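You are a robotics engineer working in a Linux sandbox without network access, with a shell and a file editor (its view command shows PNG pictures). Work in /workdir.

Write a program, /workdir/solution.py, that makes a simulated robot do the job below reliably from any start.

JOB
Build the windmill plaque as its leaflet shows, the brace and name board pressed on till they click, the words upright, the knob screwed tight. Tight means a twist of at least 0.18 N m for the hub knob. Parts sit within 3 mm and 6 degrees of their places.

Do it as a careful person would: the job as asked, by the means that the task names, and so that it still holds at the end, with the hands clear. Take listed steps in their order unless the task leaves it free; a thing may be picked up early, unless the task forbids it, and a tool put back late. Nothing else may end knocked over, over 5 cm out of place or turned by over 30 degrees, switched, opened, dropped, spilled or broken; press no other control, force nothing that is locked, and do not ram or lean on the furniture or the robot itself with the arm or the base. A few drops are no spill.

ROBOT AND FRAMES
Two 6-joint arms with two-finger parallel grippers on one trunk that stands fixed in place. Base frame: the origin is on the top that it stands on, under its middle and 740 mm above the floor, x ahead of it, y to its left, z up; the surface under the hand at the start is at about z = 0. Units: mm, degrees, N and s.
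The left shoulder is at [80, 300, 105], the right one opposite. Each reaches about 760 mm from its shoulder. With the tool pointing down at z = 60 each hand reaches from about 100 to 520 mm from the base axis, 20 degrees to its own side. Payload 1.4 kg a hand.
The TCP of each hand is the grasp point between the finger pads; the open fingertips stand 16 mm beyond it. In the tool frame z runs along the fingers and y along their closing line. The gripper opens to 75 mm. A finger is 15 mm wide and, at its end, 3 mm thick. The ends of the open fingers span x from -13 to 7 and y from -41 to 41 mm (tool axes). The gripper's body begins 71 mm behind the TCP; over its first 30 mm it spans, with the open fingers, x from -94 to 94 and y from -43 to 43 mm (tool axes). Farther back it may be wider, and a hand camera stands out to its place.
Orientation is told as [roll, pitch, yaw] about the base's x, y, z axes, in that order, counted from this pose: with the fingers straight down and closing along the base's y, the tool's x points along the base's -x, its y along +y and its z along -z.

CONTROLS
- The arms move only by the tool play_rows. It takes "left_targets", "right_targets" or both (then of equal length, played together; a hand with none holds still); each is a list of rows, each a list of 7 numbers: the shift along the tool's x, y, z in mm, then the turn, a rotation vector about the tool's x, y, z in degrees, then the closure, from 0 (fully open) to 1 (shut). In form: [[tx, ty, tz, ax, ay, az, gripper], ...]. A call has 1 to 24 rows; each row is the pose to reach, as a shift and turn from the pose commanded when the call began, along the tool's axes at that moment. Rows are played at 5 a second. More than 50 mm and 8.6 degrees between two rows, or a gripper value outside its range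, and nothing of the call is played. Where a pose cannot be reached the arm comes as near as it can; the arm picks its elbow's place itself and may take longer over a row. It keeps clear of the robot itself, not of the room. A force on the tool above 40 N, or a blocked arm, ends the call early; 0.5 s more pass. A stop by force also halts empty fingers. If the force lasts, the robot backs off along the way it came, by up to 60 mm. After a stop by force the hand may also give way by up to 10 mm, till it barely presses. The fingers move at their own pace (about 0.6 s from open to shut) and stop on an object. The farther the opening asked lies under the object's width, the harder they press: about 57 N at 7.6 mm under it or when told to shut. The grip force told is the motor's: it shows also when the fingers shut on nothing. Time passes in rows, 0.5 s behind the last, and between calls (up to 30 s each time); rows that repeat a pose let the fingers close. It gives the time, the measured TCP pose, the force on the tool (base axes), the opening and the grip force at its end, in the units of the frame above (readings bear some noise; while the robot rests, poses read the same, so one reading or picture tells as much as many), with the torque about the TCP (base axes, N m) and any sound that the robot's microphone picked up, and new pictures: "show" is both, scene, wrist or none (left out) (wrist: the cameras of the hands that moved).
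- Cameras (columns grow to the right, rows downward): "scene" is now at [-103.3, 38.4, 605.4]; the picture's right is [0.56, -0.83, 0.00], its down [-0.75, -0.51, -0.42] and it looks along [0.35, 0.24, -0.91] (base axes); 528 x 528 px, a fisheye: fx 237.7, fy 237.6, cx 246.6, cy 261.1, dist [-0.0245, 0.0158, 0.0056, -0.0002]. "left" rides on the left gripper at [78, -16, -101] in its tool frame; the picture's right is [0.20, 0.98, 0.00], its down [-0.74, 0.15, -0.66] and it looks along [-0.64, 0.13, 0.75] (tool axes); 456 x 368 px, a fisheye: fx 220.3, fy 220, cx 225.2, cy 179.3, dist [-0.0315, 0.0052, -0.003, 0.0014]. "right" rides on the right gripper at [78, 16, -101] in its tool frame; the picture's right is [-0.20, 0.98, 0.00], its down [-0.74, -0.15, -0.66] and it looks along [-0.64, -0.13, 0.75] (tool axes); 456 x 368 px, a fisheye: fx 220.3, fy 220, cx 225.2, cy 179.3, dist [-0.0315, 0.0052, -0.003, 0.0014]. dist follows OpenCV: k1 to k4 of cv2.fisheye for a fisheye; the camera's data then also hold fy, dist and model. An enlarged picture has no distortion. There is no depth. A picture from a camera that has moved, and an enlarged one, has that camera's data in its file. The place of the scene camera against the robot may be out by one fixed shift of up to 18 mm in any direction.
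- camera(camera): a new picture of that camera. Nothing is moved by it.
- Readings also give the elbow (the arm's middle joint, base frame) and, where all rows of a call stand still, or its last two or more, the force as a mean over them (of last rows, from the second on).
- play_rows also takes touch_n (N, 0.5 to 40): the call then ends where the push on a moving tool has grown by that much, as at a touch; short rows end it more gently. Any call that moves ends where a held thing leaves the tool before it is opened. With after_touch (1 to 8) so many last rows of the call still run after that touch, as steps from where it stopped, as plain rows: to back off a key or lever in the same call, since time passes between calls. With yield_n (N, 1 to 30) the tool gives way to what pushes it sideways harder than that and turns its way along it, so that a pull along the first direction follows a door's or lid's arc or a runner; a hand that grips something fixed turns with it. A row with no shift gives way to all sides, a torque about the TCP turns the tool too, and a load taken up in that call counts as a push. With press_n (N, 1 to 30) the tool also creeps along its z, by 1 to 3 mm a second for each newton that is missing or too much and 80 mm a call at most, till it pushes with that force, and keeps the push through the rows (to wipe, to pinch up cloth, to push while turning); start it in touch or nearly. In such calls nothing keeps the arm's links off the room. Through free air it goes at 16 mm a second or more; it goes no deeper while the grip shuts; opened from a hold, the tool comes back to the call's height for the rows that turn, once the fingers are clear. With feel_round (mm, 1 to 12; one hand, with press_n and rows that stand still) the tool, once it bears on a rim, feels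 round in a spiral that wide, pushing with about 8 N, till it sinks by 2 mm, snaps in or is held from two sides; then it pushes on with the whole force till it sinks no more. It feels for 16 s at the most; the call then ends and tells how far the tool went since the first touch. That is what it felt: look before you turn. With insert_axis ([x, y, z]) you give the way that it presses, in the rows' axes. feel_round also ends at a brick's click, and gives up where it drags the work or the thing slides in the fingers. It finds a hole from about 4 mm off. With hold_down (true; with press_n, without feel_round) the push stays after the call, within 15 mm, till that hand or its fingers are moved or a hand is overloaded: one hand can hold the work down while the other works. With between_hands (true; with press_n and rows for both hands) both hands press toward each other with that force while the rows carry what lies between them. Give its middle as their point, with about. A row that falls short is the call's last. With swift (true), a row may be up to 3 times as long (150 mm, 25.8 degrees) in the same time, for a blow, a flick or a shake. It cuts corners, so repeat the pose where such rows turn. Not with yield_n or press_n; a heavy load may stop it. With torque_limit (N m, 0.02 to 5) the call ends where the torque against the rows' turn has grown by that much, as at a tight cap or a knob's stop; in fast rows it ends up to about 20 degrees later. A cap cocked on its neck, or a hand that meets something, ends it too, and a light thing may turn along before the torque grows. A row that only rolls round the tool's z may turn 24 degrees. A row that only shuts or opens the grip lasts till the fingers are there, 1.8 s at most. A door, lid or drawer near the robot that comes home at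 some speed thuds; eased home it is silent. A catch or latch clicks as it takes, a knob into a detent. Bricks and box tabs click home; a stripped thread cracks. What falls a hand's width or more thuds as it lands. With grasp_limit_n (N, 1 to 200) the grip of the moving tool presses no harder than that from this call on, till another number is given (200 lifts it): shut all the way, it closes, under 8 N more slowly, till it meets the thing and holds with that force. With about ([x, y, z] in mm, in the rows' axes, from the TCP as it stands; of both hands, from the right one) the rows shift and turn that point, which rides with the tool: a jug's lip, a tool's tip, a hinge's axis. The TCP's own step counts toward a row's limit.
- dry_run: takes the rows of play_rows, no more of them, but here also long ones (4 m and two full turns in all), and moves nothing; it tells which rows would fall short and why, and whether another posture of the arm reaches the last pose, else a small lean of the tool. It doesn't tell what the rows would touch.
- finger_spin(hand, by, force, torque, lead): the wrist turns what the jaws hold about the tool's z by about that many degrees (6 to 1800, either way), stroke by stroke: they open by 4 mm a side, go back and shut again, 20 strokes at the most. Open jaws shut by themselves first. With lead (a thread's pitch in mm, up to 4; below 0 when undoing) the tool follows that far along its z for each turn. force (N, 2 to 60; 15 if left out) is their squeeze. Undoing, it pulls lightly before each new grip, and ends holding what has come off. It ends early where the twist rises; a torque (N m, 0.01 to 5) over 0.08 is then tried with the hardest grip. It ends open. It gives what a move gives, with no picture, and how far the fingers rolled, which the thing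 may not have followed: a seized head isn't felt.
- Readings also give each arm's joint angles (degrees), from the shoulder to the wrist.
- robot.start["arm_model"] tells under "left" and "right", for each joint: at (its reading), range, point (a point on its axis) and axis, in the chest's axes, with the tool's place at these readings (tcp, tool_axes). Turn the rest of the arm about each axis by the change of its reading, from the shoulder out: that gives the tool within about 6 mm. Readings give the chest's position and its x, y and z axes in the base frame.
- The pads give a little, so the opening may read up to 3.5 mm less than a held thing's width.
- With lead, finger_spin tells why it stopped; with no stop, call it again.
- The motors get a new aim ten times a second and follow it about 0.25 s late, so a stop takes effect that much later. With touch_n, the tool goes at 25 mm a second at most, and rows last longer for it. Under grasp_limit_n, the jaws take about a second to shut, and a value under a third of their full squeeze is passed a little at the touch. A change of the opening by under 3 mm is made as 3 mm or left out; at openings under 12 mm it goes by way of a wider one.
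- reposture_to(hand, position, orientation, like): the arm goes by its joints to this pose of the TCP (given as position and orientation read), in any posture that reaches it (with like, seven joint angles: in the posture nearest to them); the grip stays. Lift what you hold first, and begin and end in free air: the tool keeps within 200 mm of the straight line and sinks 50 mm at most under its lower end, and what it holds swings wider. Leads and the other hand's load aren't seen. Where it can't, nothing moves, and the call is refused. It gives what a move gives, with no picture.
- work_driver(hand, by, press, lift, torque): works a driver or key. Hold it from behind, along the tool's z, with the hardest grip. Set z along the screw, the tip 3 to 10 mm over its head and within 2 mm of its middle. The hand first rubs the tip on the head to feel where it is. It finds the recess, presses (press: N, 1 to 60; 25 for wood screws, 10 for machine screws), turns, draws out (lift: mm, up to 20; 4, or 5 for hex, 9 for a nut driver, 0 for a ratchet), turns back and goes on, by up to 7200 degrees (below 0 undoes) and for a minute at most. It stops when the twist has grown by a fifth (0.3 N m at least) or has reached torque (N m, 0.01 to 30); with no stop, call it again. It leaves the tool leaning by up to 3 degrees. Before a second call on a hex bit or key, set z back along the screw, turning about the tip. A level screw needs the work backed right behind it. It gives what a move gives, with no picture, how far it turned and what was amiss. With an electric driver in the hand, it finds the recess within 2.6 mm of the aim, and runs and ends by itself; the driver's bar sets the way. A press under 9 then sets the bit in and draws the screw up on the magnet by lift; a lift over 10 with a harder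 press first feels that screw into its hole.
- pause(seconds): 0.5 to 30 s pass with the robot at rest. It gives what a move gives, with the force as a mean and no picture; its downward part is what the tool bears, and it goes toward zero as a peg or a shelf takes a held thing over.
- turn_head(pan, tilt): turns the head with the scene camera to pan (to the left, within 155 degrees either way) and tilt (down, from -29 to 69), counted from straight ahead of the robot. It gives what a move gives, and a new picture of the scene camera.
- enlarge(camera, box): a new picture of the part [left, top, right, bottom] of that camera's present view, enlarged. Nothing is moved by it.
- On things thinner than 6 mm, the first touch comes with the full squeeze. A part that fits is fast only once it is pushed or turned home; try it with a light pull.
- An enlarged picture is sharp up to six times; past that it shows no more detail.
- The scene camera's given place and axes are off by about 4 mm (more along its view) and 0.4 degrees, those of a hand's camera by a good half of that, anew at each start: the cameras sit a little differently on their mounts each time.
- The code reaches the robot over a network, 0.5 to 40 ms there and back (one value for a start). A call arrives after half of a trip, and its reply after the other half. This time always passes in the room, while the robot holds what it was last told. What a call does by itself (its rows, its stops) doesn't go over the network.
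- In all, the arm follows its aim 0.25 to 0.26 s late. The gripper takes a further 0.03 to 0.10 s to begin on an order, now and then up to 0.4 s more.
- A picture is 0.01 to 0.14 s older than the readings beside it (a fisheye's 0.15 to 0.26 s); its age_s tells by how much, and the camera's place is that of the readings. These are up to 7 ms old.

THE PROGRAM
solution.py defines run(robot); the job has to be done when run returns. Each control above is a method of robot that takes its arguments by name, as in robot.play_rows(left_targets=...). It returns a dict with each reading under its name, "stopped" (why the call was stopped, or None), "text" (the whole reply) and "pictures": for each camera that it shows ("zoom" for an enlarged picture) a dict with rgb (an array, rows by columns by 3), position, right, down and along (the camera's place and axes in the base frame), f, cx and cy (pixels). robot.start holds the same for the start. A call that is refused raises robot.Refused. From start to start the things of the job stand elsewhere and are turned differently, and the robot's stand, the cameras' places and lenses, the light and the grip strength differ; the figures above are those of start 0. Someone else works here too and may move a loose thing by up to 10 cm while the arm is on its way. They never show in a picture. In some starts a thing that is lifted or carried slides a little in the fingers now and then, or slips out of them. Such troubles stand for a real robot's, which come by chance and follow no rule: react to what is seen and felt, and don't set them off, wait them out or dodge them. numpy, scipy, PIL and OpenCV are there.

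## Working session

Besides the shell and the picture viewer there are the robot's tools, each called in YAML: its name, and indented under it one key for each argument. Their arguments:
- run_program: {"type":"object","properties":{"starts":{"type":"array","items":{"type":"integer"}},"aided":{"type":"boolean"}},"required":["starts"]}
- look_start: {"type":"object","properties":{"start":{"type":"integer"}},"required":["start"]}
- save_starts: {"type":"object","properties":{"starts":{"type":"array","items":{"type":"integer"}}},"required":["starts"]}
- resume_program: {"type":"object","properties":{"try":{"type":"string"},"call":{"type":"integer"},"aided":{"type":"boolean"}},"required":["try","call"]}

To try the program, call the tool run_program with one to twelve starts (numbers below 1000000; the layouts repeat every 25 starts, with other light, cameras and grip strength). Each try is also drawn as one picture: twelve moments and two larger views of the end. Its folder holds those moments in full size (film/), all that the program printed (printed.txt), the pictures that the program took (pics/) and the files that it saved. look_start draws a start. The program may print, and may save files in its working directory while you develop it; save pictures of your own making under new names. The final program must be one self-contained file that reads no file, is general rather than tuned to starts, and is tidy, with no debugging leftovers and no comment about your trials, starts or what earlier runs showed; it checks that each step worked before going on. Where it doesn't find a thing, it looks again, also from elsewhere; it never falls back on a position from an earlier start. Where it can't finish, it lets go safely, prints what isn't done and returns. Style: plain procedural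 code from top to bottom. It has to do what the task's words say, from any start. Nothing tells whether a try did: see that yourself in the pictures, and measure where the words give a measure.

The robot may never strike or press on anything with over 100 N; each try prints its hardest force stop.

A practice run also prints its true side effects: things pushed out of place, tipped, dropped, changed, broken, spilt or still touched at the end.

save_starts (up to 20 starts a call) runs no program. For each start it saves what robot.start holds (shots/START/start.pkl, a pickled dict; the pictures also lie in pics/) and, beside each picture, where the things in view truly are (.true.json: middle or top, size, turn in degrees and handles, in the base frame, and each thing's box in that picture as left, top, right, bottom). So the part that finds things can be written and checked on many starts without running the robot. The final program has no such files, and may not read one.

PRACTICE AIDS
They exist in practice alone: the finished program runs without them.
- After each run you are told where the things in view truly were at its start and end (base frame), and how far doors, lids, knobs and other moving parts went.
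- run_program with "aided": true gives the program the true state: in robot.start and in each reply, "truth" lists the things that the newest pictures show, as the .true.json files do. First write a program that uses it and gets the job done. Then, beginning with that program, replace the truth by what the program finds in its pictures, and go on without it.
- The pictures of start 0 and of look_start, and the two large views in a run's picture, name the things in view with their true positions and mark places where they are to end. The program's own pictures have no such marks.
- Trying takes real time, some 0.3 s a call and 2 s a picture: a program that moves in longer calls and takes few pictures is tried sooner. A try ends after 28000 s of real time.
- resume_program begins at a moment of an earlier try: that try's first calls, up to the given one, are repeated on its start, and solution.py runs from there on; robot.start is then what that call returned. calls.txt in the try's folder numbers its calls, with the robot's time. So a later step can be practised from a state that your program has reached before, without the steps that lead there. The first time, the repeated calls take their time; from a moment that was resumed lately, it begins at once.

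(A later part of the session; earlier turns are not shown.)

```bash
cd /workdir; cat dev/ba.py dev/parts.py dev/lib0.py
```

```text
"""dev bundle adjuster"""
import glob,pickle,sys
for f in ['00_head','10_pose','20_solids','30_cam','40_arm']: exec(open('/workdir/dev/src/%s.py'%f).read())
from scipy.ndimage import gaussian_filter1d
np.set_printoptions(suppress=True,precision=2,linewidth=170)
def load(run):
    log=pickle.load(open('/workdir/runs/%s/log.pkl'%run,'rb'))
    shots=[];last=None;hist=[]
    for name,k,r in log:
        if 'left_position' in r and name not in('camera','enlarge'): last=r;hist.append((name,k,r))
        if name=='camera':
            shots.append(dict(hand=k['camera'],pics=[picture(r['pictures'][k['camera']])],read=last,hist=list(hist[-3:])))
        if name=='enlarge':
            if not shots or shots[-1]['hand']!=k['camera']: shots.append(dict(hand=k['camera'],pics=[],read=last))
            shots[-1]['pics'].append(picture(r['pictures']['zoom']))
    for s in shots: s['pose']=s['pics'][0]['told'].copy(); s['told']=s['pose'].copy()
    return shots
def setpose(s,T):
    s['pose']=T
    for p in s['pics']: p['pose']=T
def profiles(pic,o,L,sig=1.0):
    t=np.arange(-L-4,L+5)
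    tan=np.c_[-o['normal'][:,1],o['normal'][:,0]]
    base=o['pixels'][:,None]+t[None,:,None]*o['normal'][:,None]
    im=pic.setdefault('root',np.sqrt(pic['rgb']+2)*12)
    v=sum(sample(pic['rgb'],base+k*tan[:,None]) for k in(-1.5,0,1.5))/3
    mean=gaussian_filter1d(v.mean(2),3,axis=1)
    g=gaussian_filter1d(v,sig,axis=1,order=1)
    S=np.sqrt((g**2).mean(2))/np.sqrt(mean+10)*10
    r=gaussian_filter1d(v.mean(2),1.5,axis=1,order=2)/np.sqrt(mean+10)*10
    S=np.where((o['paint']=='groove')[:,None],np.maximum(r,0)*3,S)
    S=np.where((o['paint']=='grid')[:,None],np.maximum(-r,0)*6,S)
    S*=in_view(pic,base,1)
    return S[:,4:-4]
def match(pic,o,L,thr=2.0):
    S=profiles(pic,o,L)
    t=np.arange(-L,L+1)
    pk=np.zeros_like(S);pk[:,1:-1]=S[:,1:-1]*((S[:,1:-1]>=S[:,:-2])&(S[:,1:-1]>S[:,2:]))
    j=np.argmax(np.minimum(pk,12+0.2*pk)*np.exp(-0.5*(t/(0.5*L))**2),1);i=np.arange(len(j))
    ok=pk[i,j]>thr;j=np.clip(j,1,2*L-1)
    a,b,c=S[i,j-1],S[i,j],S[i,j+1]
    off=t[j]+0.5*(a-c)/(a-2*b+c-1e-9)
    return off,ok
def overlay(pic,items,up=1,blockers=()):
    im=cv2.resize(np.clip(pic['rgb'],0,255).astype(np.uint8),None,fx=up,fy=up,interpolation=cv2.INTER_CUBIC)
    for body,pose in items:
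        o=outline(pic,body,pose,blockers,spacing=3/up)
        for u,v in (o['pixels']+.5)*up-.5: im[min(int(round(v)),im.shape[0]-1),min(int(round(u)),im.shape[1]-1)]=(255,255,0) if up>0 else 0
    return im
def coarse_rot(s,items,blockers,rng=7,step=0.5):
    pic=s['pics'][0];L=32
    os_=[outline(pic,b,p,blockers,8) for b,p in items]
    o={k:np.concatenate([x[k] for x in os_]) for k in os_[0]}
    S=np.minimum(profiles(pic,o,L),8);S=gaussian_filter1d(S,1.2,axis=1)
    J=-np.cross(o['points']-s['pose'][:3,3],o['across'])*o['scale'][:,None]*np.pi/180
    g=np.arange(-rng,rng+.01,step);G=np.array(list(itertools.product(g,g,g)))
    idx=np.clip(np.rint(G@J.T).astype(int)+L,0,2*L)
    sc=S[np.arange(len(S))[None],idx].sum(1)
    setpose(s,nudged(s['pose'],np.r_[0,0,0,G[sc.argmax()]]));return G[sc.argmax()]
def adjust(shots,objs,par,free,Ls,blockers=lambda s:(),cam_sig=(10,3),verbose=False,usepics=None,hand_rel=False):
    """objs: list of dict(make=f(par)->body, pose, sig(6), shots=set or None)"""
    for L in Ls:
        bodies=[o['make'](par) for o in objs]
        dB=[]
        for k in free:
            p2=dict(par);p2[k]+=0.01
            dB.append([(o['make'](p2)['edges'][:,:2]-b['edges'][:,:2])/0.01 for o,b in zip(objs,bodies)])
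        n=6*len(shots)+6*len(objs)+len(free)
        H=np.zeros((n,n));g=np.zeros(n);res=[]
        for si,s in enumerate(shots):
            rs=[]
            for pi,pic in enumerate(s['pics']):
                if usepics is not None and not usepics(pi): continue
                for oi,(ob,body) in enumerate(zip(objs,bodies)):
                    if ob.get('shots') is not None and si not in ob['shots']: continue
                    pose=ob['pose'] if not ob.get('hand') else s['pose']@ob['pose']
                    bl=list(blockers(s))+[(b2,o2['pose'],0.5) for o2,b2 in zip(objs,bodies) if o2 is not ob and not o2.get('hand') and not o2.get('flat') and (o2.get('shots') is None or si in o2['shots'])]
                    o=outline(pic,body,pose,bl)
                    if len(o['edge'])<3: continue
                    off,ok=match(pic,o,L)
                    w=ok/(1+(off/max(0.6,L/6))**2)/0.5**2
                    a=o['across']*o['scale'][:,None]
                    Jc=-np.c_[a,np.cross(o['points']-s['pose'][:3,3],a)*np.pi/180]
                    Jo=np.c_[a,np.cross(o['points']-pose[:3,3],a)*np.pi/180]
                    if ob.get('hand'):
                        Jc*=0;Rc=s['pose'][:3,:3];Jo=np.c_[Jo[:,:3]@Rc,Jo[:,3:]@Rc]
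                    al=a@pose[:3,:3]
                    Jp=np.array([((d[oi][o['edge'],0]*(1-o['part'])[:,None]+d[oi][o['edge'],1]*o['part'][:,None])*al).sum(1) for d in dB]).reshape(len(free),len(off)).T
                    J=np.c_[Jc,Jo,Jp];ix=np.r_[6*si:6*si+6,6*len(shots)+6*oi:6*len(shots)+6*oi+6,n-len(free):n]
                    H[np.ix_(ix,ix)]+=J.T@(J*w[:,None]);g[ix]+=J.T@(w*off);rs.append(np.where(ok,off,9))
            rs=np.concatenate(rs) if rs else np.array([9.]);s['fit']=(np.mean(abs(rs)<1),np.median(abs(rs)),len(rs));res.append(rs)
            W=np.repeat(cam_sig,3)**-2.;ix=np.r_[6*si:6*si+6]
            H[ix,ix]+=W;g[ix]+=W*gap(s['pose'],s.get('prior',s['told']))
        for oi,ob in enumerate(objs):
            ob.setdefault('prior',ob['pose'].copy())
            W=np.array(ob['sig'],float)**-2.;ix=6*len(shots)+6*oi+np.arange(6)
            H[ix,ix]+=W;g[ix]+=W*gap(ob['pose'],ob['prior'])
        ix=np.r_[n-len(free):n];H[ix,ix]+=4
        d=np.linalg.solve(H,g)
        for si,s in enumerate(shots): setpose(s,nudged(s['pose'],d[6*si:6*si+6]))
        for oi,ob in enumerate(objs): ob['pose']=nudged(ob['pose'],d[6*len(shots)+6*oi:][:6])
        for k,x in zip(free,d[n-len(free):]): par[k]+=x
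        r=np.concatenate(res)
        if verbose: print('L',L,'inl',np.mean(abs(r)<1).round(3),'med',np.median(abs(r)).round(3),len(r))
    if free:
        sd=np.sqrt(np.diag(np.linalg.inv(H))[n-len(free):])
        print(', '.join('%s=%.2f(%.2f)'%(k,par[k],e) for k,e in zip(free,sd)))
def camtool(h):
    sg=1 if h=='left' else -1
    T=np.eye(4);T[:3,:3]=Rotation.from_matrix(np.array([[.20*sg,.98,0],[-.74,.15*sg,-.66],[-.64,.13*sg,.75]]).T).as_matrix();T[:3,3]=[78,-16*sg,-101];return T
def fingers(w):
    P=[]
    for sg in(1,-1):
        y=lambda a,b:sorted([sg*(w/2+a),sg*(w/2+b)])
        P.append(loft([at_height(rectangle(-50,20,*y(-1,30)),-75),at_height(rectangle(-13,8,*y(-1,5)),17)],'black'))
    P.append(prism(rectangle(-95,20,-60,60),-200,-65,'black'))
    return shape(P)
def fblock(s):
    if s['hand']=='scene': return []
    return [(fingers(s['read'][s['hand']+'_width']),s['pose']@inv(camtool(s['hand'])),1.0)]
PP=dict(th=14,gy=57.75,gz=-0.2,x1=-78,y1=34,x2=-126,y2=47,pr=3,ph=20,pc=1.3,hr=20,hh=30,hx=40,sq=7,sh=44,sc=2,sr=3,top=70)
def plaque(p=PP):
    p={**PP,**p}
    P=[prism(rectangle(-150,150,-115,115),-p['th'],0,'white')]
    for y in(-p['gy'],0,p['gy']): P.append(drawn([[-148,y,0],[148,y,0]],'groove'))
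    for x,y in[(p['x1'],p['y1']),(p['x2'],p['y2'])]:
        for sg in(1,-1): P.append(lathe([(p['pr'],0.1),(p['pr'],p['ph']-p['pc']),(p['pr']-p['pc'],p['ph'])],'wood',x,sg*y,16))
    P.append(lathe([(p['hr'],0.1),(p['hr'],p['hh']-1),(p['hr']-1,p['hh'])],'black',p['hx'],0))
    sq=lambda a,z:at_height(rectangle(p['hx']-a,p['hx']+a,-a,a),z)
    P.append(loft([sq(p['sq'],p['hh']+.1),sq(p['sq'],p['sh']),sq(p['sq']-p['sc'],p['sh']+p['sc'])],'wood'))
    P.append(lathe([(p['sr'],p['sh']+p['sc']+.1),(p['sr'],p['top']-1.2),(p['sr']-1.2,p['top'])],'steel',p['hx'],0,16))
    b=shape(P);return b
def tooltold(r,h):
    T=np.eye(4);T[:3,:3]=Rotation.from_euler('xyz',r[h+'_orientation'],degrees=True).as_matrix()@DOWN[:3,:3];T[:3,3]=r[h+'_position'];return T
def jread(r,h): return np.delete(np.array(r[h+'_joint angles'],float),2)
from ba import *
WP=dict(ro=82,ri=74,rh=6,sw=3,sph=5.8,dr=28,dh=6,br=12.5,bh=16,wo=28,wh=16,slot=5.5,pr=22,prad=2,ph=12,pt=14,sq=7.3)
def wheel(p):
    p={**WP,**p}
    P=hoop(p['ri'],p['ro'],0,p['rh'],'black')
    P.append(lathe([(p['dr'],0),(p['dr'],p['dh'])],'black'))
    P.append(lathe([(p['br'],p['dh']+.1),(p['br'],p['bh'])],'black'))
    a=p['sq'];P.append(drawn(at_height(rectangle(-a,a,-a,a)[[0,1,2,3,0]],p['bh']),'black'))
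    for k in range(8):
        T=turn(z=45*k)
        P.append(prism(rectangle(20,p['ri']+3,-p['sw'],p['sw']),0.15,p['sph'],'black',T))
        x,y=carry(T,[p['pr'],0,0])[:2]
        P.append(lathe([(p['prad'],p['dh']+.1),(p['prad'],p['ph']),(.4,p['pt'])],'wood',x,y,12))
        al=np.arcsin(p['slot']/p['wo']);an=np.linspace(al,np.pi/4-al,4)
        tip=p['slot']/np.sin(np.pi/8)
        poly=np.vstack([[tip*np.cos(np.pi/8),tip*np.sin(np.pi/8)],np.c_[np.cos(an),np.sin(an)]*p['wo']])
        P.append(prism(poly,p['dh']+.1,p['wh'],'black',T))
    return shape(P)
SP=dict(sw=4.5,sh=10,sl=60,b0=45,b1=90,w0=13,w1=28,rr=4,bt=2,bz=11,tw=14)
def sail(p):
    p={**SP,**p}
    P=[prism(rectangle(0,p['sl'],-p['sw'],p['sw']),0,p['sh'],'red')]
    fl=math.atan2(p['w1']-p['w0'],p['b1']-p['b0']);r=p['rr']
    cy=p['w1']-r*math.tan(fl)-r/math.cos(fl);an=np.linspace(0,np.pi/2+fl,5)
    arc=np.c_[p['b1']-r+r*np.cos(an),cy+r*np.sin(an)]
    half=np.vstack([arc,[p['b0'],p['w0']]])
    P.append(prism(np.vstack([half,half[::-1]*[1,-1]]),-p['bt']/2,p['bt']/2,'red',shift(z=p['bz'])@turn(x=p['tw'])))
    return shape(P)
def armfit(h,run='006_start1'):
    S=[s for s in pickle.load(open('cal.pkl','rb'))[run] if s['hand']==h and s['fit'][0]>.85]
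    def X(tool,C):
        q=joints_for(h,tool);P,A,T=chain(h,q)
        J=np.r_[np.cross(A,C[:3,3]-P).T*np.pi/180,A.T];M=np.zeros((6,6));M[:3,:3]=M[3:,3:]=C[:3,:3]
        return np.hstack([J*2,M*np.repeat([2,.25],3)])
    w=1/np.repeat([1,.15],3)
    A=np.vstack([X(s['tool'],s['told'])*w[:,None] for s in S]);b=np.concatenate([gap(s['told'],s['pose'])*w for s in S])
    th=np.linalg.solve(A.T@A+np.eye(12),A.T@b)
    return lambda tool,C: nudged(C,X(tool,C)@th)
def corrected(run):
    shots=load(run);F={h:armfit(h) for h in HANDS}
    for s in shots:
        if s['hand'] in F: s['prior']=F[s['hand']](tooltold(s['read'],s['hand']),s['told']);setpose(s,s['prior'])
    return shots
MP=dict(mx=170,my=430,gx=160,gy0=410,pitch=40)
def mat(p):
    p={**MP,**p}
    P=[prism(rectangle(-p['mx'],p['mx'],-p['my'],p['my']),-9,0,'green')]
    for i in range(9): x=-p['gx']+i*p['pitch'];P.append(drawn([[x,-405,0],[x,405,0]],'grid'))
    for i in range(21): y=p['gy0']-i*p['pitch'];P.append(drawn([[-158,y,0],[158,y,0]],'grid'))
    return shape(P)
import numpy as np, pickle, math
from scipy.spatial.transform import Rotation as Rot
R0=np.diag([-1.,1,-1])
def ori(o): return Rot.from_euler('xyz',o,degrees=True).as_matrix()@R0
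def unori(R): return Rot.from_matrix(R@R0).as_euler('xyz',degrees=True)
class Bot:
    def __init__(s,robot):
        s.r=robot; s.last=robot.start; s.g={'left':0.,'right':0.}; s.log=[]; s.f=open('log.txt','w')
    def p(s,*a): print(*a,file=s.f,flush=True)
    def pose(s,h): return np.array(s.last[h+'_position'],float), ori(s.last[h+'_orientation'])
    def call(s,name,**k):
        r=getattr(s.r,name)(**k)
        if 'left_position' in r: s.last=r
        s.log.append((name,k,{a:b for a,b in r.items()}))
        return r
    def rel(s,h,d,rv=(0,0,0),step=30,astep=7,hold=1,**k):
        p,R=s.pose(h); d=R.T@np.array(d,float); rv=R.T@np.array(rv,float)
        n=int(min(24-hold,max(1,math.ceil(np.linalg.norm(d)/step),math.ceil(np.linalg.norm(rv)/astep))))
        rows=[[*(d*i/n),*(rv*i/n),s.g[h]] for i in list(range(1,n+1))+[n]*hold]
        return s.call('play_rows',**{h+'_targets':[[float(x) for x in r] for r in rows]},**k)
    def goto(s,h,P,o,it=2,**k):
        RT=ori(o) if np.ndim(o)==1 else o
        for i in range(it):
            p,R=s.pose(h)
            r=s.rel(h,np.array(P)-p,Rot.from_matrix(RT@R.T).as_rotvec(degrees=True),**k)
            p,R=s.pose(h)
            s.p(h,'goto',np.round(P,1),'err',(p-P).round(1),Rot.from_matrix(R@RT.T).as_rotvec(degrees=True).round(1),'F',r[h+'_force'],r['stopped'],r[h+'_joint angles'])
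        return r
    def grip(s,h,g,**k):
        s.g[h]=g
        r=s.rel(h,[0,0,0],hold=0,**k); s.p('grip',r[h+'_width'],r[h+'_grasp_force']); return r
    def save(s): pickle.dump(s.log,open('log.pkl','wb'))
def proj(pic,P):
    P=np.atleast_2d(P)-pic['position']
    c=np.c_[P@pic['right'],P@pic['down'],P@pic['along']]
    if pic.get('model')=='fisheye':
        r=np.hypot(c[:,0],c[:,1])+1e-9; th=np.arctan2(r,c[:,2]); k=pic['dist']
        d=th*(1+k[0]*th**2+k[1]*th**4+k[2]*th**6+k[3]*th**8)/r
    else: d=1/c[:,2]
    return np.c_[pic['cx']+pic['f']*d*c[:,0],pic['cy']+pic.get('fy',pic['f'])*d*c[:,1]]
def shot(b,h,pts=(),half=45):
    pic=b.call('camera',camera=h)['pictures'][h]
    H,W=pic['rgb'].shape[:2]
    for P in pts:
        u,v=proj(pic,np.array(P[:3],float))[0]; hh=P[3] if len(P)>3 else half
        u=np.clip(u,hh,W-hh);v=np.clip(v,hh,H-hh)
        b.call('enlarge',camera=h,box=[int(u-hh),int(v-hh),int(u+hh),int(v+hh)])
```

```bash
cd /workdir; cat solution.py; cat dev/m8.py dev/m9.py dev/m10.py dev/m7.py; cat runs/007_start1/calls.txt | head -120; cat shots/1/*/*.true.json 2>/dev/null | head -c 3000; ls shots/1 shots/1/pics
```

```text
import sys,os; sys.path.insert(0,'/workdir/dev')
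from lib0 import *
def run(robot):
    b=Bot(robot)
    for h,sg in[('left',1),('right',-1)]:
        b.goto(h,[100,60*sg,110],[0,0,-70*sg],it=1)
        for g in(0,.45,.85):
            b.grip(h,g); b.call('camera',camera=h); b.call('enlarge',camera=h,box=[130,90,320,280])
        b.goto(h,[350,330*sg,90],[0,0,0],it=1)
    h='right'
    def step(d,tag,hold=0):
        p0,_=b.pose(h)
        rows=[[*d,0,0,0,b.g[h]]]*(1+hold)
        r=b.call('play_rows',right_targets=rows);p,_=b.pose(h)
        b.p(tag,d,(p-p0).round(1),r['right_force'],r['right_orientation'])
    if robot.start['head pan, tilt'][0]==3.0:
        for ax in range(3):
            for sgn,n in[(1,8),(-1,12),(1,10)]:
                for i in range(n):
                    d=[0.,0.,0.];d[ax]=0.5*sgn;step(d,'step')
    b.save()
from parts import *
from mont import mont
FP=dict(a0=-7,b0=4,t0=2.5,a1=-37,b1=6,t1=5.5,z1=-14,a2=-70,b2=7,t2=20,z2=-52,i0=0,z0=16)
def mkf(w):
    def f(p):
        P=[]
        for sg in(1,-1):
            r=lambda a,b,t,z:at_height(rectangle(a,b,*sorted([sg*(w/2+p['i0']),sg*(w/2+t)])),z)
            P.append(loft([r(p['a1'],p['b1'],p['t1'],p['z1']),r(p['a0'],p['b0'],p['t0'],p['z0'])],'black'))
            P.append(loft([r(p['a2'],p['b2'],p['t2'],p['z2']),r(p['a1'],p['b1'],p['t1'],p['z1']+.3)],'black'))
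        b=shape(P)
        e=b['edges'];flat=abs(e[:,0,2]-e[:,1,2])<.01
        k=~(flat&(e[:,0,2]<10))
        for n in('edges','paint','sharp'): b[n]=b[n][k]
        return b
    return f
def CT(h):
    sg=SIDE[h];T=np.eye(4);T[:3,:3]=Rotation.from_matrix([[0.203*sg, -0.7385, -0.643], [0.9792, 0.1532*sg, 0.1332*sg], [0.0, -0.6565, 0.7543]]).as_matrix();T[:3,3]=[78,-16.2*sg,-100.5];return T
if __name__=='__main__':
  groups=[]
  for run in['008_start1','008_start2','008_start5','008_start13']:
    S=load(run)
    for h in HANDS:
        ss=[s for s in S if s['hand']==h]
        groups.append(dict(hand=h,pics=[s['pics'][1] for s in ss],w=[s['read'][h+'_width'] for s in ss],pose=CT(h),told=CT(h)))
  par=dict(FP);free=[k for k in par if k not in('z0','z2')]
  for it,L in enumerate([16,14,12,10,10,8,8,6,6,4,4,4]):
    fr=free if it>2 else []
    n=6*len(groups)+len(fr);H=np.zeros((n,n));g=np.zeros(n);rs=[]
    for gi,G in enumerate(groups):
        for pic,w in zip(G['pics'],G['w']):
            pic['pose']=G['pose'];b=mkf(w)(par);o=outline(pic,b,np.eye(4));off,ok=match(pic,o,L)
            ok&=~o['inner']
            wt=ok/(1+(off/max(.6,L/6))**2)/.5**2;a=o['across']*o['scale'][:,None]
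            Jc=-np.c_[a,np.cross(o['points']-G['pose'][:3,3],a)*np.pi/180]
            Jp=[]
            for k in fr:
                d=(mkf(w)({**par,k:par[k]+.01})['edges'][:,:2]-b['edges'][:,:2])/.01
                Jp.append(((d[o['edge'],0]*(1-o['part'])[:,None]+d[o['edge'],1]*o['part'][:,None])*a).sum(1))
            J=np.c_[Jc,np.array(Jp).reshape(len(fr),len(off)).T];ix=np.r_[6*gi:6*gi+6,n-len(fr):n]
            H[np.ix_(ix,ix)]+=J.T@(J*wt[:,None]);g[ix]+=J.T@(wt*off);rs.append(off[ok])
        W=np.repeat([1.5,.1],3)**-2.;ix=np.r_[6*gi:6*gi+6];H[ix,ix]+=W;g[ix]+=W*gap(G['pose'],G['told'])
    ix=np.r_[n-len(fr):n];H[ix,ix]+=2
    d=np.linalg.solve(H,g)
    for gi,G in enumerate(groups): G['pose']=nudged(G['pose'],d[6*gi:6*gi+6])
    for k,x in zip(fr,d[n-len(fr):]): par[k]+=x
  print(np.median(abs(np.concatenate(rs))),{k:round(float(v),2) for k,v in par.items()})
  for G in groups: print(G['hand'],gap(G['told'],G['pose']))
  mont([overlay(G['pics'][i],[(mkf(G['w'][i])(par),np.eye(4))]) for G,i in[(groups[0],0),(groups[3],1),(groups[4],2),(groups[7],0)]],'/workdir/pics/m.png',4)
from parts import *
from mont import mont
shots=load('006_start1');cal=pickle.load(open('cal.pkl','rb'))['006_start1']
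k=2;X,Y=np.meshgrid(np.arange(540,160,-1/k),np.arange(420,-460,-1/k),indexing='ij');P=np.stack([X,Y,0*X+9],-1)
acc=np.zeros(X.shape);W=np.zeros(X.shape)
for s,c in zip(shots,cal):
    if c['fit'][0]<.9: continue
    pic=s['pics'][0];pic['pose']=c['pose'];uv=project(pic,P);im=sample(pic['rgb'],uv);ok=in_view(pic,uv)&(im[...,1]>im[...,0]*1.25)
    ok=cv2.erode(ok.astype(np.uint8),np.ones((9,9)))>0
    g=im[...,0];hp=(g-cv2.GaussianBlur(g,(0,0),5));w=ok/np.linalg.norm(P-c['pose'][:3,3],axis=2)**6
    acc+=hp*w;W+=w
im=acc/(W+1e-30)
from scipy.signal import find_peaks
for ax,C in((1,X[:,0]),(0,Y[0])):
    p=im.sum(ax)/((W>0).sum(ax)+50);i,_=find_peaks(p,height=.5,distance=20);print([(float(C[j]),round(p[j],1)) for j in i])
from PIL import Image;Image.fromarray(np.clip(128+im*12,0,255).astype(np.uint8)).resize((1320,570)).save('/workdir/pics/m2.png')
from parts import *
from mont import mont
shots=load('006_start1');cal=pickle.load(open('cal.pkl','rb'))['006_start1']
for s,c in zip(shots,cal): setpose(s,c['pose']);s['ok']=c['fit'][0]>.88
par={**PP,**MP}
ob=[dict(make=plaque,pose=shift(340,-20,23),sig=[1e-3]*6),dict(make=mat,pose=shift(350,-20,9),sig=[1,1,1,.01,.01,.3],flat=True)]
S=[s for s in shots[:16] if s['ok']]
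adjust(S,ob,par,[],[6,4,4,3],fblock,usepics=lambda i:i==1,verbose=True)
adjust(S,ob,par,['mx','gx','pitch','th'],[4,3,3],fblock,usepics=lambda i:i==1)
print(ob[1]['pose'][:3,3])
# residuals of the fisheye pictures at the poses found from the zooms
for SS in(S,):
  A=[];B=[]
  for s in SS:
    pic=s['pics'][0]
    for o_ in ob:
        o=outline(pic,o_['make'](par),o_['pose'],fblock(s)+([(plaque(par),ob[0]['pose'],1)] if o_ is ob[1] else []));off,ok=match(pic,o,4);ok&=np.isin(o['paint'],['grid','groove'])
        d=(o['pixels']-pic['centre'])/220;r2=(d**2).sum(1);rad=(d*o['normal']).sum(1)
        A.append(np.c_[o['normal'],rad,rad*r2,rad*r2**2][ok]);B.append(off[ok])
  A=np.vstack(A);B=np.concatenate(B);w=np.ones(len(B))
  for i in range(8): x=np.linalg.lstsq(A*w[:,None],B*w,rcond=None)[0];w=1/np.sqrt(1+((B-A@x)/.3)**2)
  print(x,np.median(abs(B)),np.median(abs(B-A@x)))
mont([overlay(s['pics'][i],[(plaque(par),ob[0]['pose']),(mat(par),ob[1]['pose'])],2,fblock(s)) for s,i in((S[1],0),(S[1],1))],'/workdir/pics/m.png',2)
from parts import *
from mont import mont
def rect(pic,T,ax,ay,xs,ys,k=5,gam=.6):
    X,Y=np.meshgrid(np.arange(*xs,1/k),np.arange(*ys,1/k))
    P=X[...,None]*np.array(ax)+Y[...,None]*np.array(ay)
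    im=sample(pic['rgb'],project(pic,carry(T,P)));im=np.clip(255*(im/255)**gam,0,255).astype(np.uint8)
    for x in range(-600,600,10):
        c=(255,0,0) if x==0 else (255,255,0)
        if xs[0]<=x<xs[1]: im[::4,int((x-xs[0])*k)]=c
        if ys[0]<=x<ys[1]: im[int((x-ys[0])*k),::4]=c
    return im
if __name__=='__main__':
    shots=load('006_start1');acc=[]
    for h in HANDS:
        M=np.mean([inv(tooltold(s['read'],h))@s['told'] for s in shots if s['hand']==h],0);print(M.round(4).tolist())
    s=shots[0];T=tooltold(s['read'],'left')
    pic=dict(s['pics'][0]);pic['rgb']=np.mean([x['pics'][0]['rgb'] for x in shots[:16]],0)
    a=rect(pic,T@shift(x=6),[0,1,0],[0,0,1],(-80,80),(-90,30))
    s=shots[2];T=tooltold(s['read'],'left')
    b=rect(s['pics'][1],T@shift(x=6),[0,1,0],[0,0,1],(-55,-25),(-10,25),16)
    c=rect(s['pics'][1],T@shift(x=6),[0,1,0],[0,0,1],(25,55),(-10,25),16)
    mont([a,np.hstack([b,c])],'/workdir/pics/m.png',2)
1 0.0 s camera
2 3.5 s play_rows
3 3.6 s camera
4 4.5 s play_rows
5 4.5 s camera
6 4.5 s enlarge
7 5.7 s play_rows
8 6.6 s play_rows
9 7.5 s play_rows
10 8.6 s play_rows
11 9.7 s play_rows
12 9.8 s camera
13 9.8 s enlarge
14 13.3 s play_rows
15 15.0 s play_rows
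16 18.4 s play_rows
17 21.3 s play_rows
18 21.3 s camera
19 21.3 s enlarge
20 24.0 s play_rows
21 24.0 s camera
22 24.1 s enlarge
23 27.0 s play_rows
24 30.8 s play_rows
25 31.9 s play_rows
26 32.9 s play_rows
27 34.2 s play_rows
28 34.2 s camera
29 36.1 s play_rows
30 36.1 s camera
31 37.1 s play_rows
32 37.1 s camera
33 37.1 s enlarge
34 38.2 s play_rows
35 39.1 s play_rows
36 40.1 s play_rows
37 41.0 s play_rows
38 42.1 s play_rows
39 42.1 s camera
40 42.1 s enlarge
41 43.7 s play_rows
42 47.2 s play_rows
43 50.5 s play_rows
44 53.4 s play_rows
45 53.5 s camera
46 53.5 s enlarge
47 56.2 s play_rows
48 56.2 s camera
49 56.2 s enlarge
50 59.2 s play_rows
51 60.9 s play_rows
52 62.0 s play_rows
53 62.9 s play_rows
54 64.5 s play_rows
55 64.5 s camera
56 67.8 s play_rows
57 67.8 s camera
58 68.7 s play_rows
59 68.8 s camera
60 68.8 s enlarge
61 69.9 s play_rows
62 70.8 s play_rows
63 71.8 s play_rows
64 72.9 s play_rows
65 74.2 s play_rows
66 74.2 s camera
67 74.2 s enlarge
68 77.3 s play_rows
69 78.5 s play_rows
70 81.8 s play_rows
71 84.7 s play_rows
72 84.7 s camera
73 84.7 s enlarge
74 87.5 s play_rows
75 87.5 s camera
76 87.5 s enlarge
77 90.4 s play_rows
78 93.7 s play_rows
79 94.9 s play_rows
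80 95.8 s play_rows
81 97.1 s play_rows
82 97.1 s camera
83 99.0 s play_rows
84 99.1 s camera
85 100.0 s play_rows
86 100.0 s camera
87 100.0 s enlarge
88 101.2 s play_rows
89 102.1 s play_rows
90 103.0 s play_rows
91 103.9 s play_rows
92 105.0 s play_rows
93 105.0 s camera
94 105.1 s enlarge
95 108.4 s play_rows
96 109.5 s play_rows
97 112.8 s play_rows
98 115.8 s play_rows
99 115.8 s camera
100 115.8 s enlarge
101 118.5 s play_rows
102 118.5 s camera
103 118.5 s enlarge
104 121.5 s play_rows
105 125.0 s play_rows
106 126.1 s play_rows
107 127.0 s play_rows
108 128.4 s play_rows
109 128.4 s camera
110 131.1 s play_rows
111 131.1 s camera
112 132.0 s play_rows
113 132.1 s camera
114 132.1 s enlarge
115 133.2 s play_rows
116 134.1 s play_rows
117 135.0 s play_rows
118 136.0 s play_rows
119 137.1 s play_rows
120 137.1 s camera
{"time_s": 0.0, "things": [{"name": "pallet plaque", "centre": [340.0, -20.0, 52.0], "size": [230.0, 300.0, 86.0], "yaw": -90.0, "tilt": 0, "foot_top_z": [9.0, 95.0], "box": [-16, -50, 133, 161]}, {"name": "tower leg", "centre": [430.0, 181.0, 15.0], "size": [150.0, 14.0, 12.0], "yaw": -1.0, "tilt": 0, "foot_top_z": [9.0, 21.0], "box": [101, 45, 141, 169]}, {"name": "tower leg", "centre": [430.0, 135.0, 15.0], "size": [150.0, 14.0, 12.0], "yaw": 1.0, "tilt": 0, "foot_top_z": [9.0, 21.0], "box": [60, 40, 119, 165]}, {"name": "slotted wheel", "centre": [477.0, 385.0, 17.0], "size": [164.0, 164.0, 16.0], "yaw": 150.0, "tilt": 0, "foot_top_z": [9.0, 25.0], "box": [216, 114, 339, 219]}, {"name": "red windmill sail", "centre": [201.0, -196.0, 19.0], "size": [90.0, 52.0, 19.0], "yaw": 1.0, "tilt": 0, "foot_top_z": [9.0, 28.0]}, {"name": "silver windmill sail", "centre": [479.0, -220.0, 19.0], "size": [90.0, 52.0, 19.0], "yaw": -85.0, "tilt": 0, "foot_top_z":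 [9.0, 28.0]}, {"name": "red windmill sail", "centre": [221.0, -350.0, 19.0], "size": [90.0, 52.0, 19.0], "yaw": -87.0, "tilt": 0, "foot_top_z": [9.0, 28.0]}, {"name": "silver windmill sail", "centre": [307.0, -220.0, 19.0], "size": [90.0, 52.0, 19.0], "yaw": -89.0, "tilt": 0, "foot_top_z": [9.0, 28.0]}, {"name": "red windmill sail", "centre": [307.0, -350.0, 19.0], "size": [90.0, 52.0, 19.0], "yaw": -91.0, "tilt": 0, "foot_top_z": [9.0, 28.0]}, {"name": "silver windmill sail", "centre": [258.0, -444.0, 19.0], "size": [90.0, 52.0, 19.0], "yaw": 179.0, "tilt": 0, "foot_top_z": [9.0, 28.0]}, {"name": "red windmill sail", "centre": [393.0, -220.0, 19.0], "size": [90.0, 52.0, 19.0], "yaw": -95.0, "tilt": 0, "foot_top_z": [9.0, 28.0]}, {"name": "silver windmill sail", "centre": [409.0, -366.0, 19.0], "size": [90.0, 52.0, 19.0], "yaw": 3.0, "tilt": 0, "foot_top_z": [9.0, 28.0]}, {"name": "white hub cover", "centre": [216.0, 358.0, 15.0], "size": [56.0, 56.0, 11.0], "yaw": -103.0, "tilt": 0, "foot_top_z": [9.0, 20.0], "box": [296, -55, 384, 8]}, {"name": "tower brace", "centre": [305.0, 175.0, 15.0], "size": [90.0, 14.0, 12.0], "yaw": -86.0, "tilt": 0, "foot_top_z": [9.0, 21.0], "box": [73, -19, 175, 32]}, {"name": "red name board", "centre": [290.0, 320.0, 15.0], "size": [130.0, 28.0, 12.0], "yaw": -93.0, "tilt": 0, "foot_top_z": [9.0, 21.0], "box": [202, -23, 354, 54]}, {"name": "hub knob", "centre": [167.0, 156.0, 20.0], "size": [28.0, 28.0, 30.0], "yaw": -110.0, "tilt": 25, "foot_top_z": [-2.0, 41.0]}]}{"time_s": 0.0, "things": [{"name": "pallet plaque", "centre": [340.0, -20.0, 52.0], "size": [230.0, 300.0, 86.0], "yaw": -90.0, "tilt": 0, "foot_top_z": [9.0, 95.0], "box": [296, -54, 466, 163]}, {"name": "tower leg", "centre": [430.0, 181.0, 15.0], "size": [150.0, 14.0, 12.0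], "yaw": -1.0, "tilt": 0, "foot_top_z": [9.0, 21.0], "box": [453, 119, 465, 144]}, {"name": "tower leg", "centre": [430.0, 135.0, 15.0], "size": [150.0, 14.0, 12.0], "yaw": 1.0, "tilt": 0, "foot_top_z": [9.0, 21.0], "box": [439, 93,shots/1:
pics
start.pkl

shots/1/pics:
000_left.json
000_left.png
000_left.true.json
000_right.json
000_right.png
000_right.true.json
000_scene.json
000_scene.png
000_scene.true.json
```

View /workdir/start0/pics/000_scene.png

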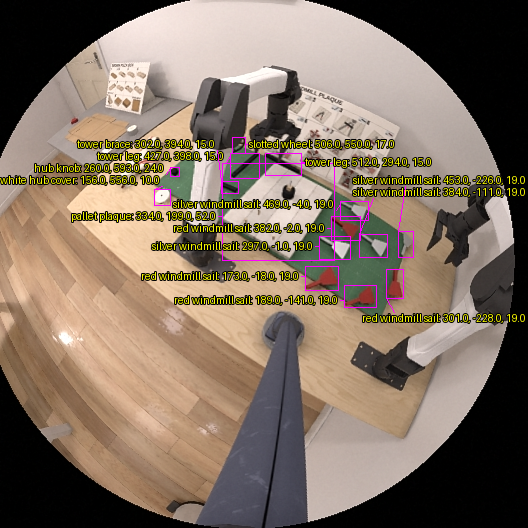

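```bash
cd /workdir; ls runs/00[2-5]*/pics | head -150; cat runs/007_start1/log.txt | grep -v goto | head -40; cat dev/m4.py dev/m5.py dev/m6.py dev/mont.py
```

```text
runs/002_start1/pics:
000_left.json
000_left.png
000_right.json
000_right.png
000_scene.json
000_scene.png

runs/003_start1/pics:
000_left.json
000_left.png
000_right.json
000_right.png
000_scene.json
000_scene.png
001_zoom.json
001_zoom.png
002_zoom.json
002_zoom.png
003_zoom.json
003_zoom.png
004_zoom.json
004_zoom.png
005_zoom.json
005_zoom.png
006_zoom.json
006_zoom.png
007_zoom.json
007_zoom.png
008_zoom.json
008_zoom.png

runs/004_start1/pics:
000_left.json
000_left.png
000_right.json
000_right.png
000_scene.json
000_scene.png
004_left.json
004_left.png
005_zoom.json
005_zoom.png
009_left.json
009_left.png
010_zoom.json
010_zoom.png
013_left.json
013_left.png
014_zoom.json
014_zoom.png
018_left.json
018_left.png
019_zoom.json
019_zoom.png
022_right.json
022_right.png
023_zoom.json
023_zoom.png

runs/005_start1/pics:
000_left.json
000_left.png
000_right.json
000_right.png
000_scene.json
000_scene.png
003_left.json
003_left.png
004_zoom.json
004_zoom.png
005_zoom.json
005_zoom.png
009_left.json
009_left.png
010_zoom.json
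010_zoom.png
013_left.json
013_left.png
014_zoom.json
014_zoom.png
020_right.json
020_right.png
021_zoom.json
021_zoom.png
024_right.json
024_right.png
025_zoom.json
025_zoom.png
029_right.json
029_right.png
030_zoom.json
030_zoom.png
036_right.json
036_right.png
037_zoom.json
037_zoom.png
043_left.json
043_left.png
044_zoom.json
044_zoom.png
048_left.json
048_left.png
049_zoom.json
049_zoom.png
052_left.json
052_left.png
053_zoom.json
053_zoom.png
057_left.json
057_left.png
058_zoom.json
058_zoom.png
061_left.json
061_left.png
062_zoom.json
062_zoom.png
063_zoom.json
063_zoom.png
grip 14.8 50.3
grip 41.0 0.0
grip 12.9 49.9
grip 41.0 0.0
grip 13.3 50.0
grip 41.0 0.1
grip 27.4 50.2
grip 52.4 0.2
grip 26.6 50.0
grip 52.4 0.0
grip 53.6 49.7
grip 74.9 0.1
from ba import *
out=pickle.load(open('cal.pkl','rb'))
def feats(s,mode):
    h=s['hand'];q=joints_for(h,s['tool']);P,A,T=chain(h,q);C=s['told']
    J=np.r_[np.cross(A,C[:3,3]-P).T*np.pi/180,A.T]
    R=C[:3,:3];M=np.zeros((6,6));M[:3,:3]=R;M[3:,3:]=R
    cols=[J*2,M*np.repeat([2,.25],3),np.eye(6)[:,[0,1,5]]*[.5,.5,.4]]
    com=[(P[1]+P[2])/2,(P[2]+P[3])/2,P[4],carry(T,[-35,0,-100])];m=[1.3,.9,.8,.8];first=[1,2,3,5]
    tau=np.array([sum(mm*9.81e-3*np.cross(c-P[j],-UP)@A[j] for c,mm,f in zip(com,m,first) if j<=f) for j in range(6)])
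    if 'g' in mode: cols.append(J*tau*0.5)
    if 's' in mode: cols.append(J*np.tanh(tau/0.05)*0.3)
    if 'b' in mode: cols.append(J*(np.sign(q-s['q0']) if s['q0'] is not None else 0)*0.3)
    if 'k' in mode: cols.append(J*(q-[45,10,90,65,90,0])*0.01)
    if 'l' in mode:
        L=np.zeros((6,5));L[:3]=unit(np.array([P[2]-P[1],P[3]-P[2],P[4]-P[3],A[1],UP])).T;cols.append(L*2)
    return np.hstack(cols),tau
for run,S in out.items():
  for h in HANDS:
    ss=[s for s in S if s['hand']==h and s['fit'][0]>.85]
    for mode in ['','g','s','b','k','l','gs','gb','gsb','gsbk']:
        X=np.array([feats(s,mode)[0] for s in ss]);y=np.array([gap(s['told'],s['pose']) for s in ss])
        w=1/np.repeat([.5,.12],3)
        def fit(ix):
            A=(X[ix]*w[:,None]).reshape(-1,X.shape[2]);b=(y[ix]*w).ravel()
            return np.linalg.solve(A.T@A+np.eye(A.shape[1]),A.T@b)
        loo=np.array([y[i]-X[i]@fit(np.arange(len(ss))!=i) for i in range(len(ss))])
        th=fit(np.arange(len(ss))>=0)
        print(run,h,len(ss),mode.ljust(4),np.sqrt((loo**2).mean(0)),(th[:6]*2,th[6:12],th[15:]) if mode in('','gsb') else '')
from parts import *
from mont import mont
shots=corrected('005_start1')
par=dict(WP);ob=[dict(make=wheel,pose=shift(477,385,9)@turn(z=150),sig=[1e-3]*6)]
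S=shots[:3]
ims=[overlay(S[0]['pics'][2],[(wheel(par),ob[0]['pose'])],1.3)]
for s in S: print(coarse_rot(s,[(wheel(par),ob[0]['pose'])],fblock(s),4,.25))
adjust(S,ob,par,[],[6,6,4],fblock,usepics=lambda i:i==0,verbose=True,cam_sig=(2,1))
adjust(S,ob,par,['ri','rh','sw','sph','dr'],[6,4,4,3],fblock,usepics=lambda i:i!=1,verbose=True)
adjust(S,ob,par,[k for k in par if k not in('ro','bh')],[14,12,10,8,6,4,4,3],fblock)
ims+=[overlay(s['pics'][1],[(wheel(par),ob[0]['pose'])],1.3) for s in S[:2]]
print([gap(s['prior'],s['pose']) for s in S])
par=dict(SP,bz=12);ob=[dict(make=sail,pose=shift(393,-220,9)@turn(z=-95)@shift(-45),sig=[3,3,.1,1,1,2])]
S=shots[3:7]
adjust(S,ob,par,[],[8,6,4],fblock,usepics=lambda i:i==0,verbose=True,cam_sig=(1,.2))
adjust(S,ob,par,[k for k in par if k not in('b1','sl')],[14,12,10,8,6,4,4,3],fblock,cam_sig=(1,.2),usepics=lambda i:i==1)
print(gap(ob[0]['prior'],ob[0]['pose']),[s['fit'] for s in S])
ims+=[overlay(s['pics'][1],[(sail(par),ob[0]['pose'])],1.3) for s in S[1:]]
mont(ims,'/workdir/pics/m.png',3)
from parts import *
from mont import mont
shots=corrected('007_start1')
shots=[s for s in shots if s['hand']!='scene']
print(len(shots),[s['hand'] for s in shots[:8]])
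F={h:armfit(h) for h in HANDS}
def tool(s,h):
    X=tooltold(s['read'],h);return F[h](X,X@camtool(h))@inv(camtool(h))
# finger side view, rectified on the tool's xz plane; own view on the yz plane
def rect(pic,T,ax,ay,xs,ys,k=5):
    X,Y=np.meshgrid(np.arange(*xs,1/k),np.arange(*ys,1/k))
    P=X[...,None]*np.array(ax)+Y[...,None]*np.array(ay)
    im=sample(pic['rgb'],project(pic,carry(T,P)));im=np.clip(255*(im/255)**.6,0,255).astype(np.uint8)
    for x in range(-200,200,10):
        c=(255,0,0) if x==0 else (255,255,0)
        if xs[0]<=x<xs[1]: im[::4,int((x-xs[0])*k)]=c
        if ys[0]<=x<ys[1]: im[int((x-ys[0])*k),::4]=c
    return im
s=shots[3];T=tool(s,'right')
a=rect(s['pics'][1],T@shift(y=7),[1,0,0],[0,0,1],(-80,70),(-100,40))
s=shots[7];T=tool(s,'left')
b=rect(s['pics'][0],T@shift(y=-7),[1,0,0],[0,0,1],(-110,150),(-260,40),2.33)
s=shots[18];T=tool(s,'left')
c=np.clip(255*(s['pics'][1]['rgb'][170:380,120:330]/255)**.5,0,255).astype(np.uint8)
s=shots[19];d=np.clip(255*(s['pics'][1]['rgb'][190:400,120:330]/255)**.5,0,255).astype(np.uint8)
mont([a,b,np.vstack([cv2.resize(c,(350,350)),cv2.resize(d,(350,350))])],'/workdir/pics/m.png',3)
import sys,glob
from PIL import Image, ImageDraw
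def mont(files,out,cols=3,scale=1.0):
    ims=[Image.open(f).convert('RGB') if isinstance(f,str) else Image.fromarray(f) for f in files]
    if scale!=1: ims=[i.resize((int(i.width*scale),int(i.height*scale)),Image.LANCZOS) for i in ims]
    w=max(i.width for i in ims);h=max(i.height for i in ims);rows=-(-len(ims)//cols)
    m=Image.new('RGB',(w*cols,h*rows))
    for k,i in enumerate(ims):
        m.paste(i,(w*(k%cols),h*(k//cols)))
        ImageDraw.Draw(m).text((w*(k%cols)+3,h*(k//cols)+3),files[k].split('/')[-1] if isinstance(files[k],str) else str(k),fill=(255,255,0))
    m.save(out)
if __name__=='__main__':
    mont(sys.argv[3:],'/workdir/pics/m.png',int(sys.argv[1]),float(sys.argv[2]))
```

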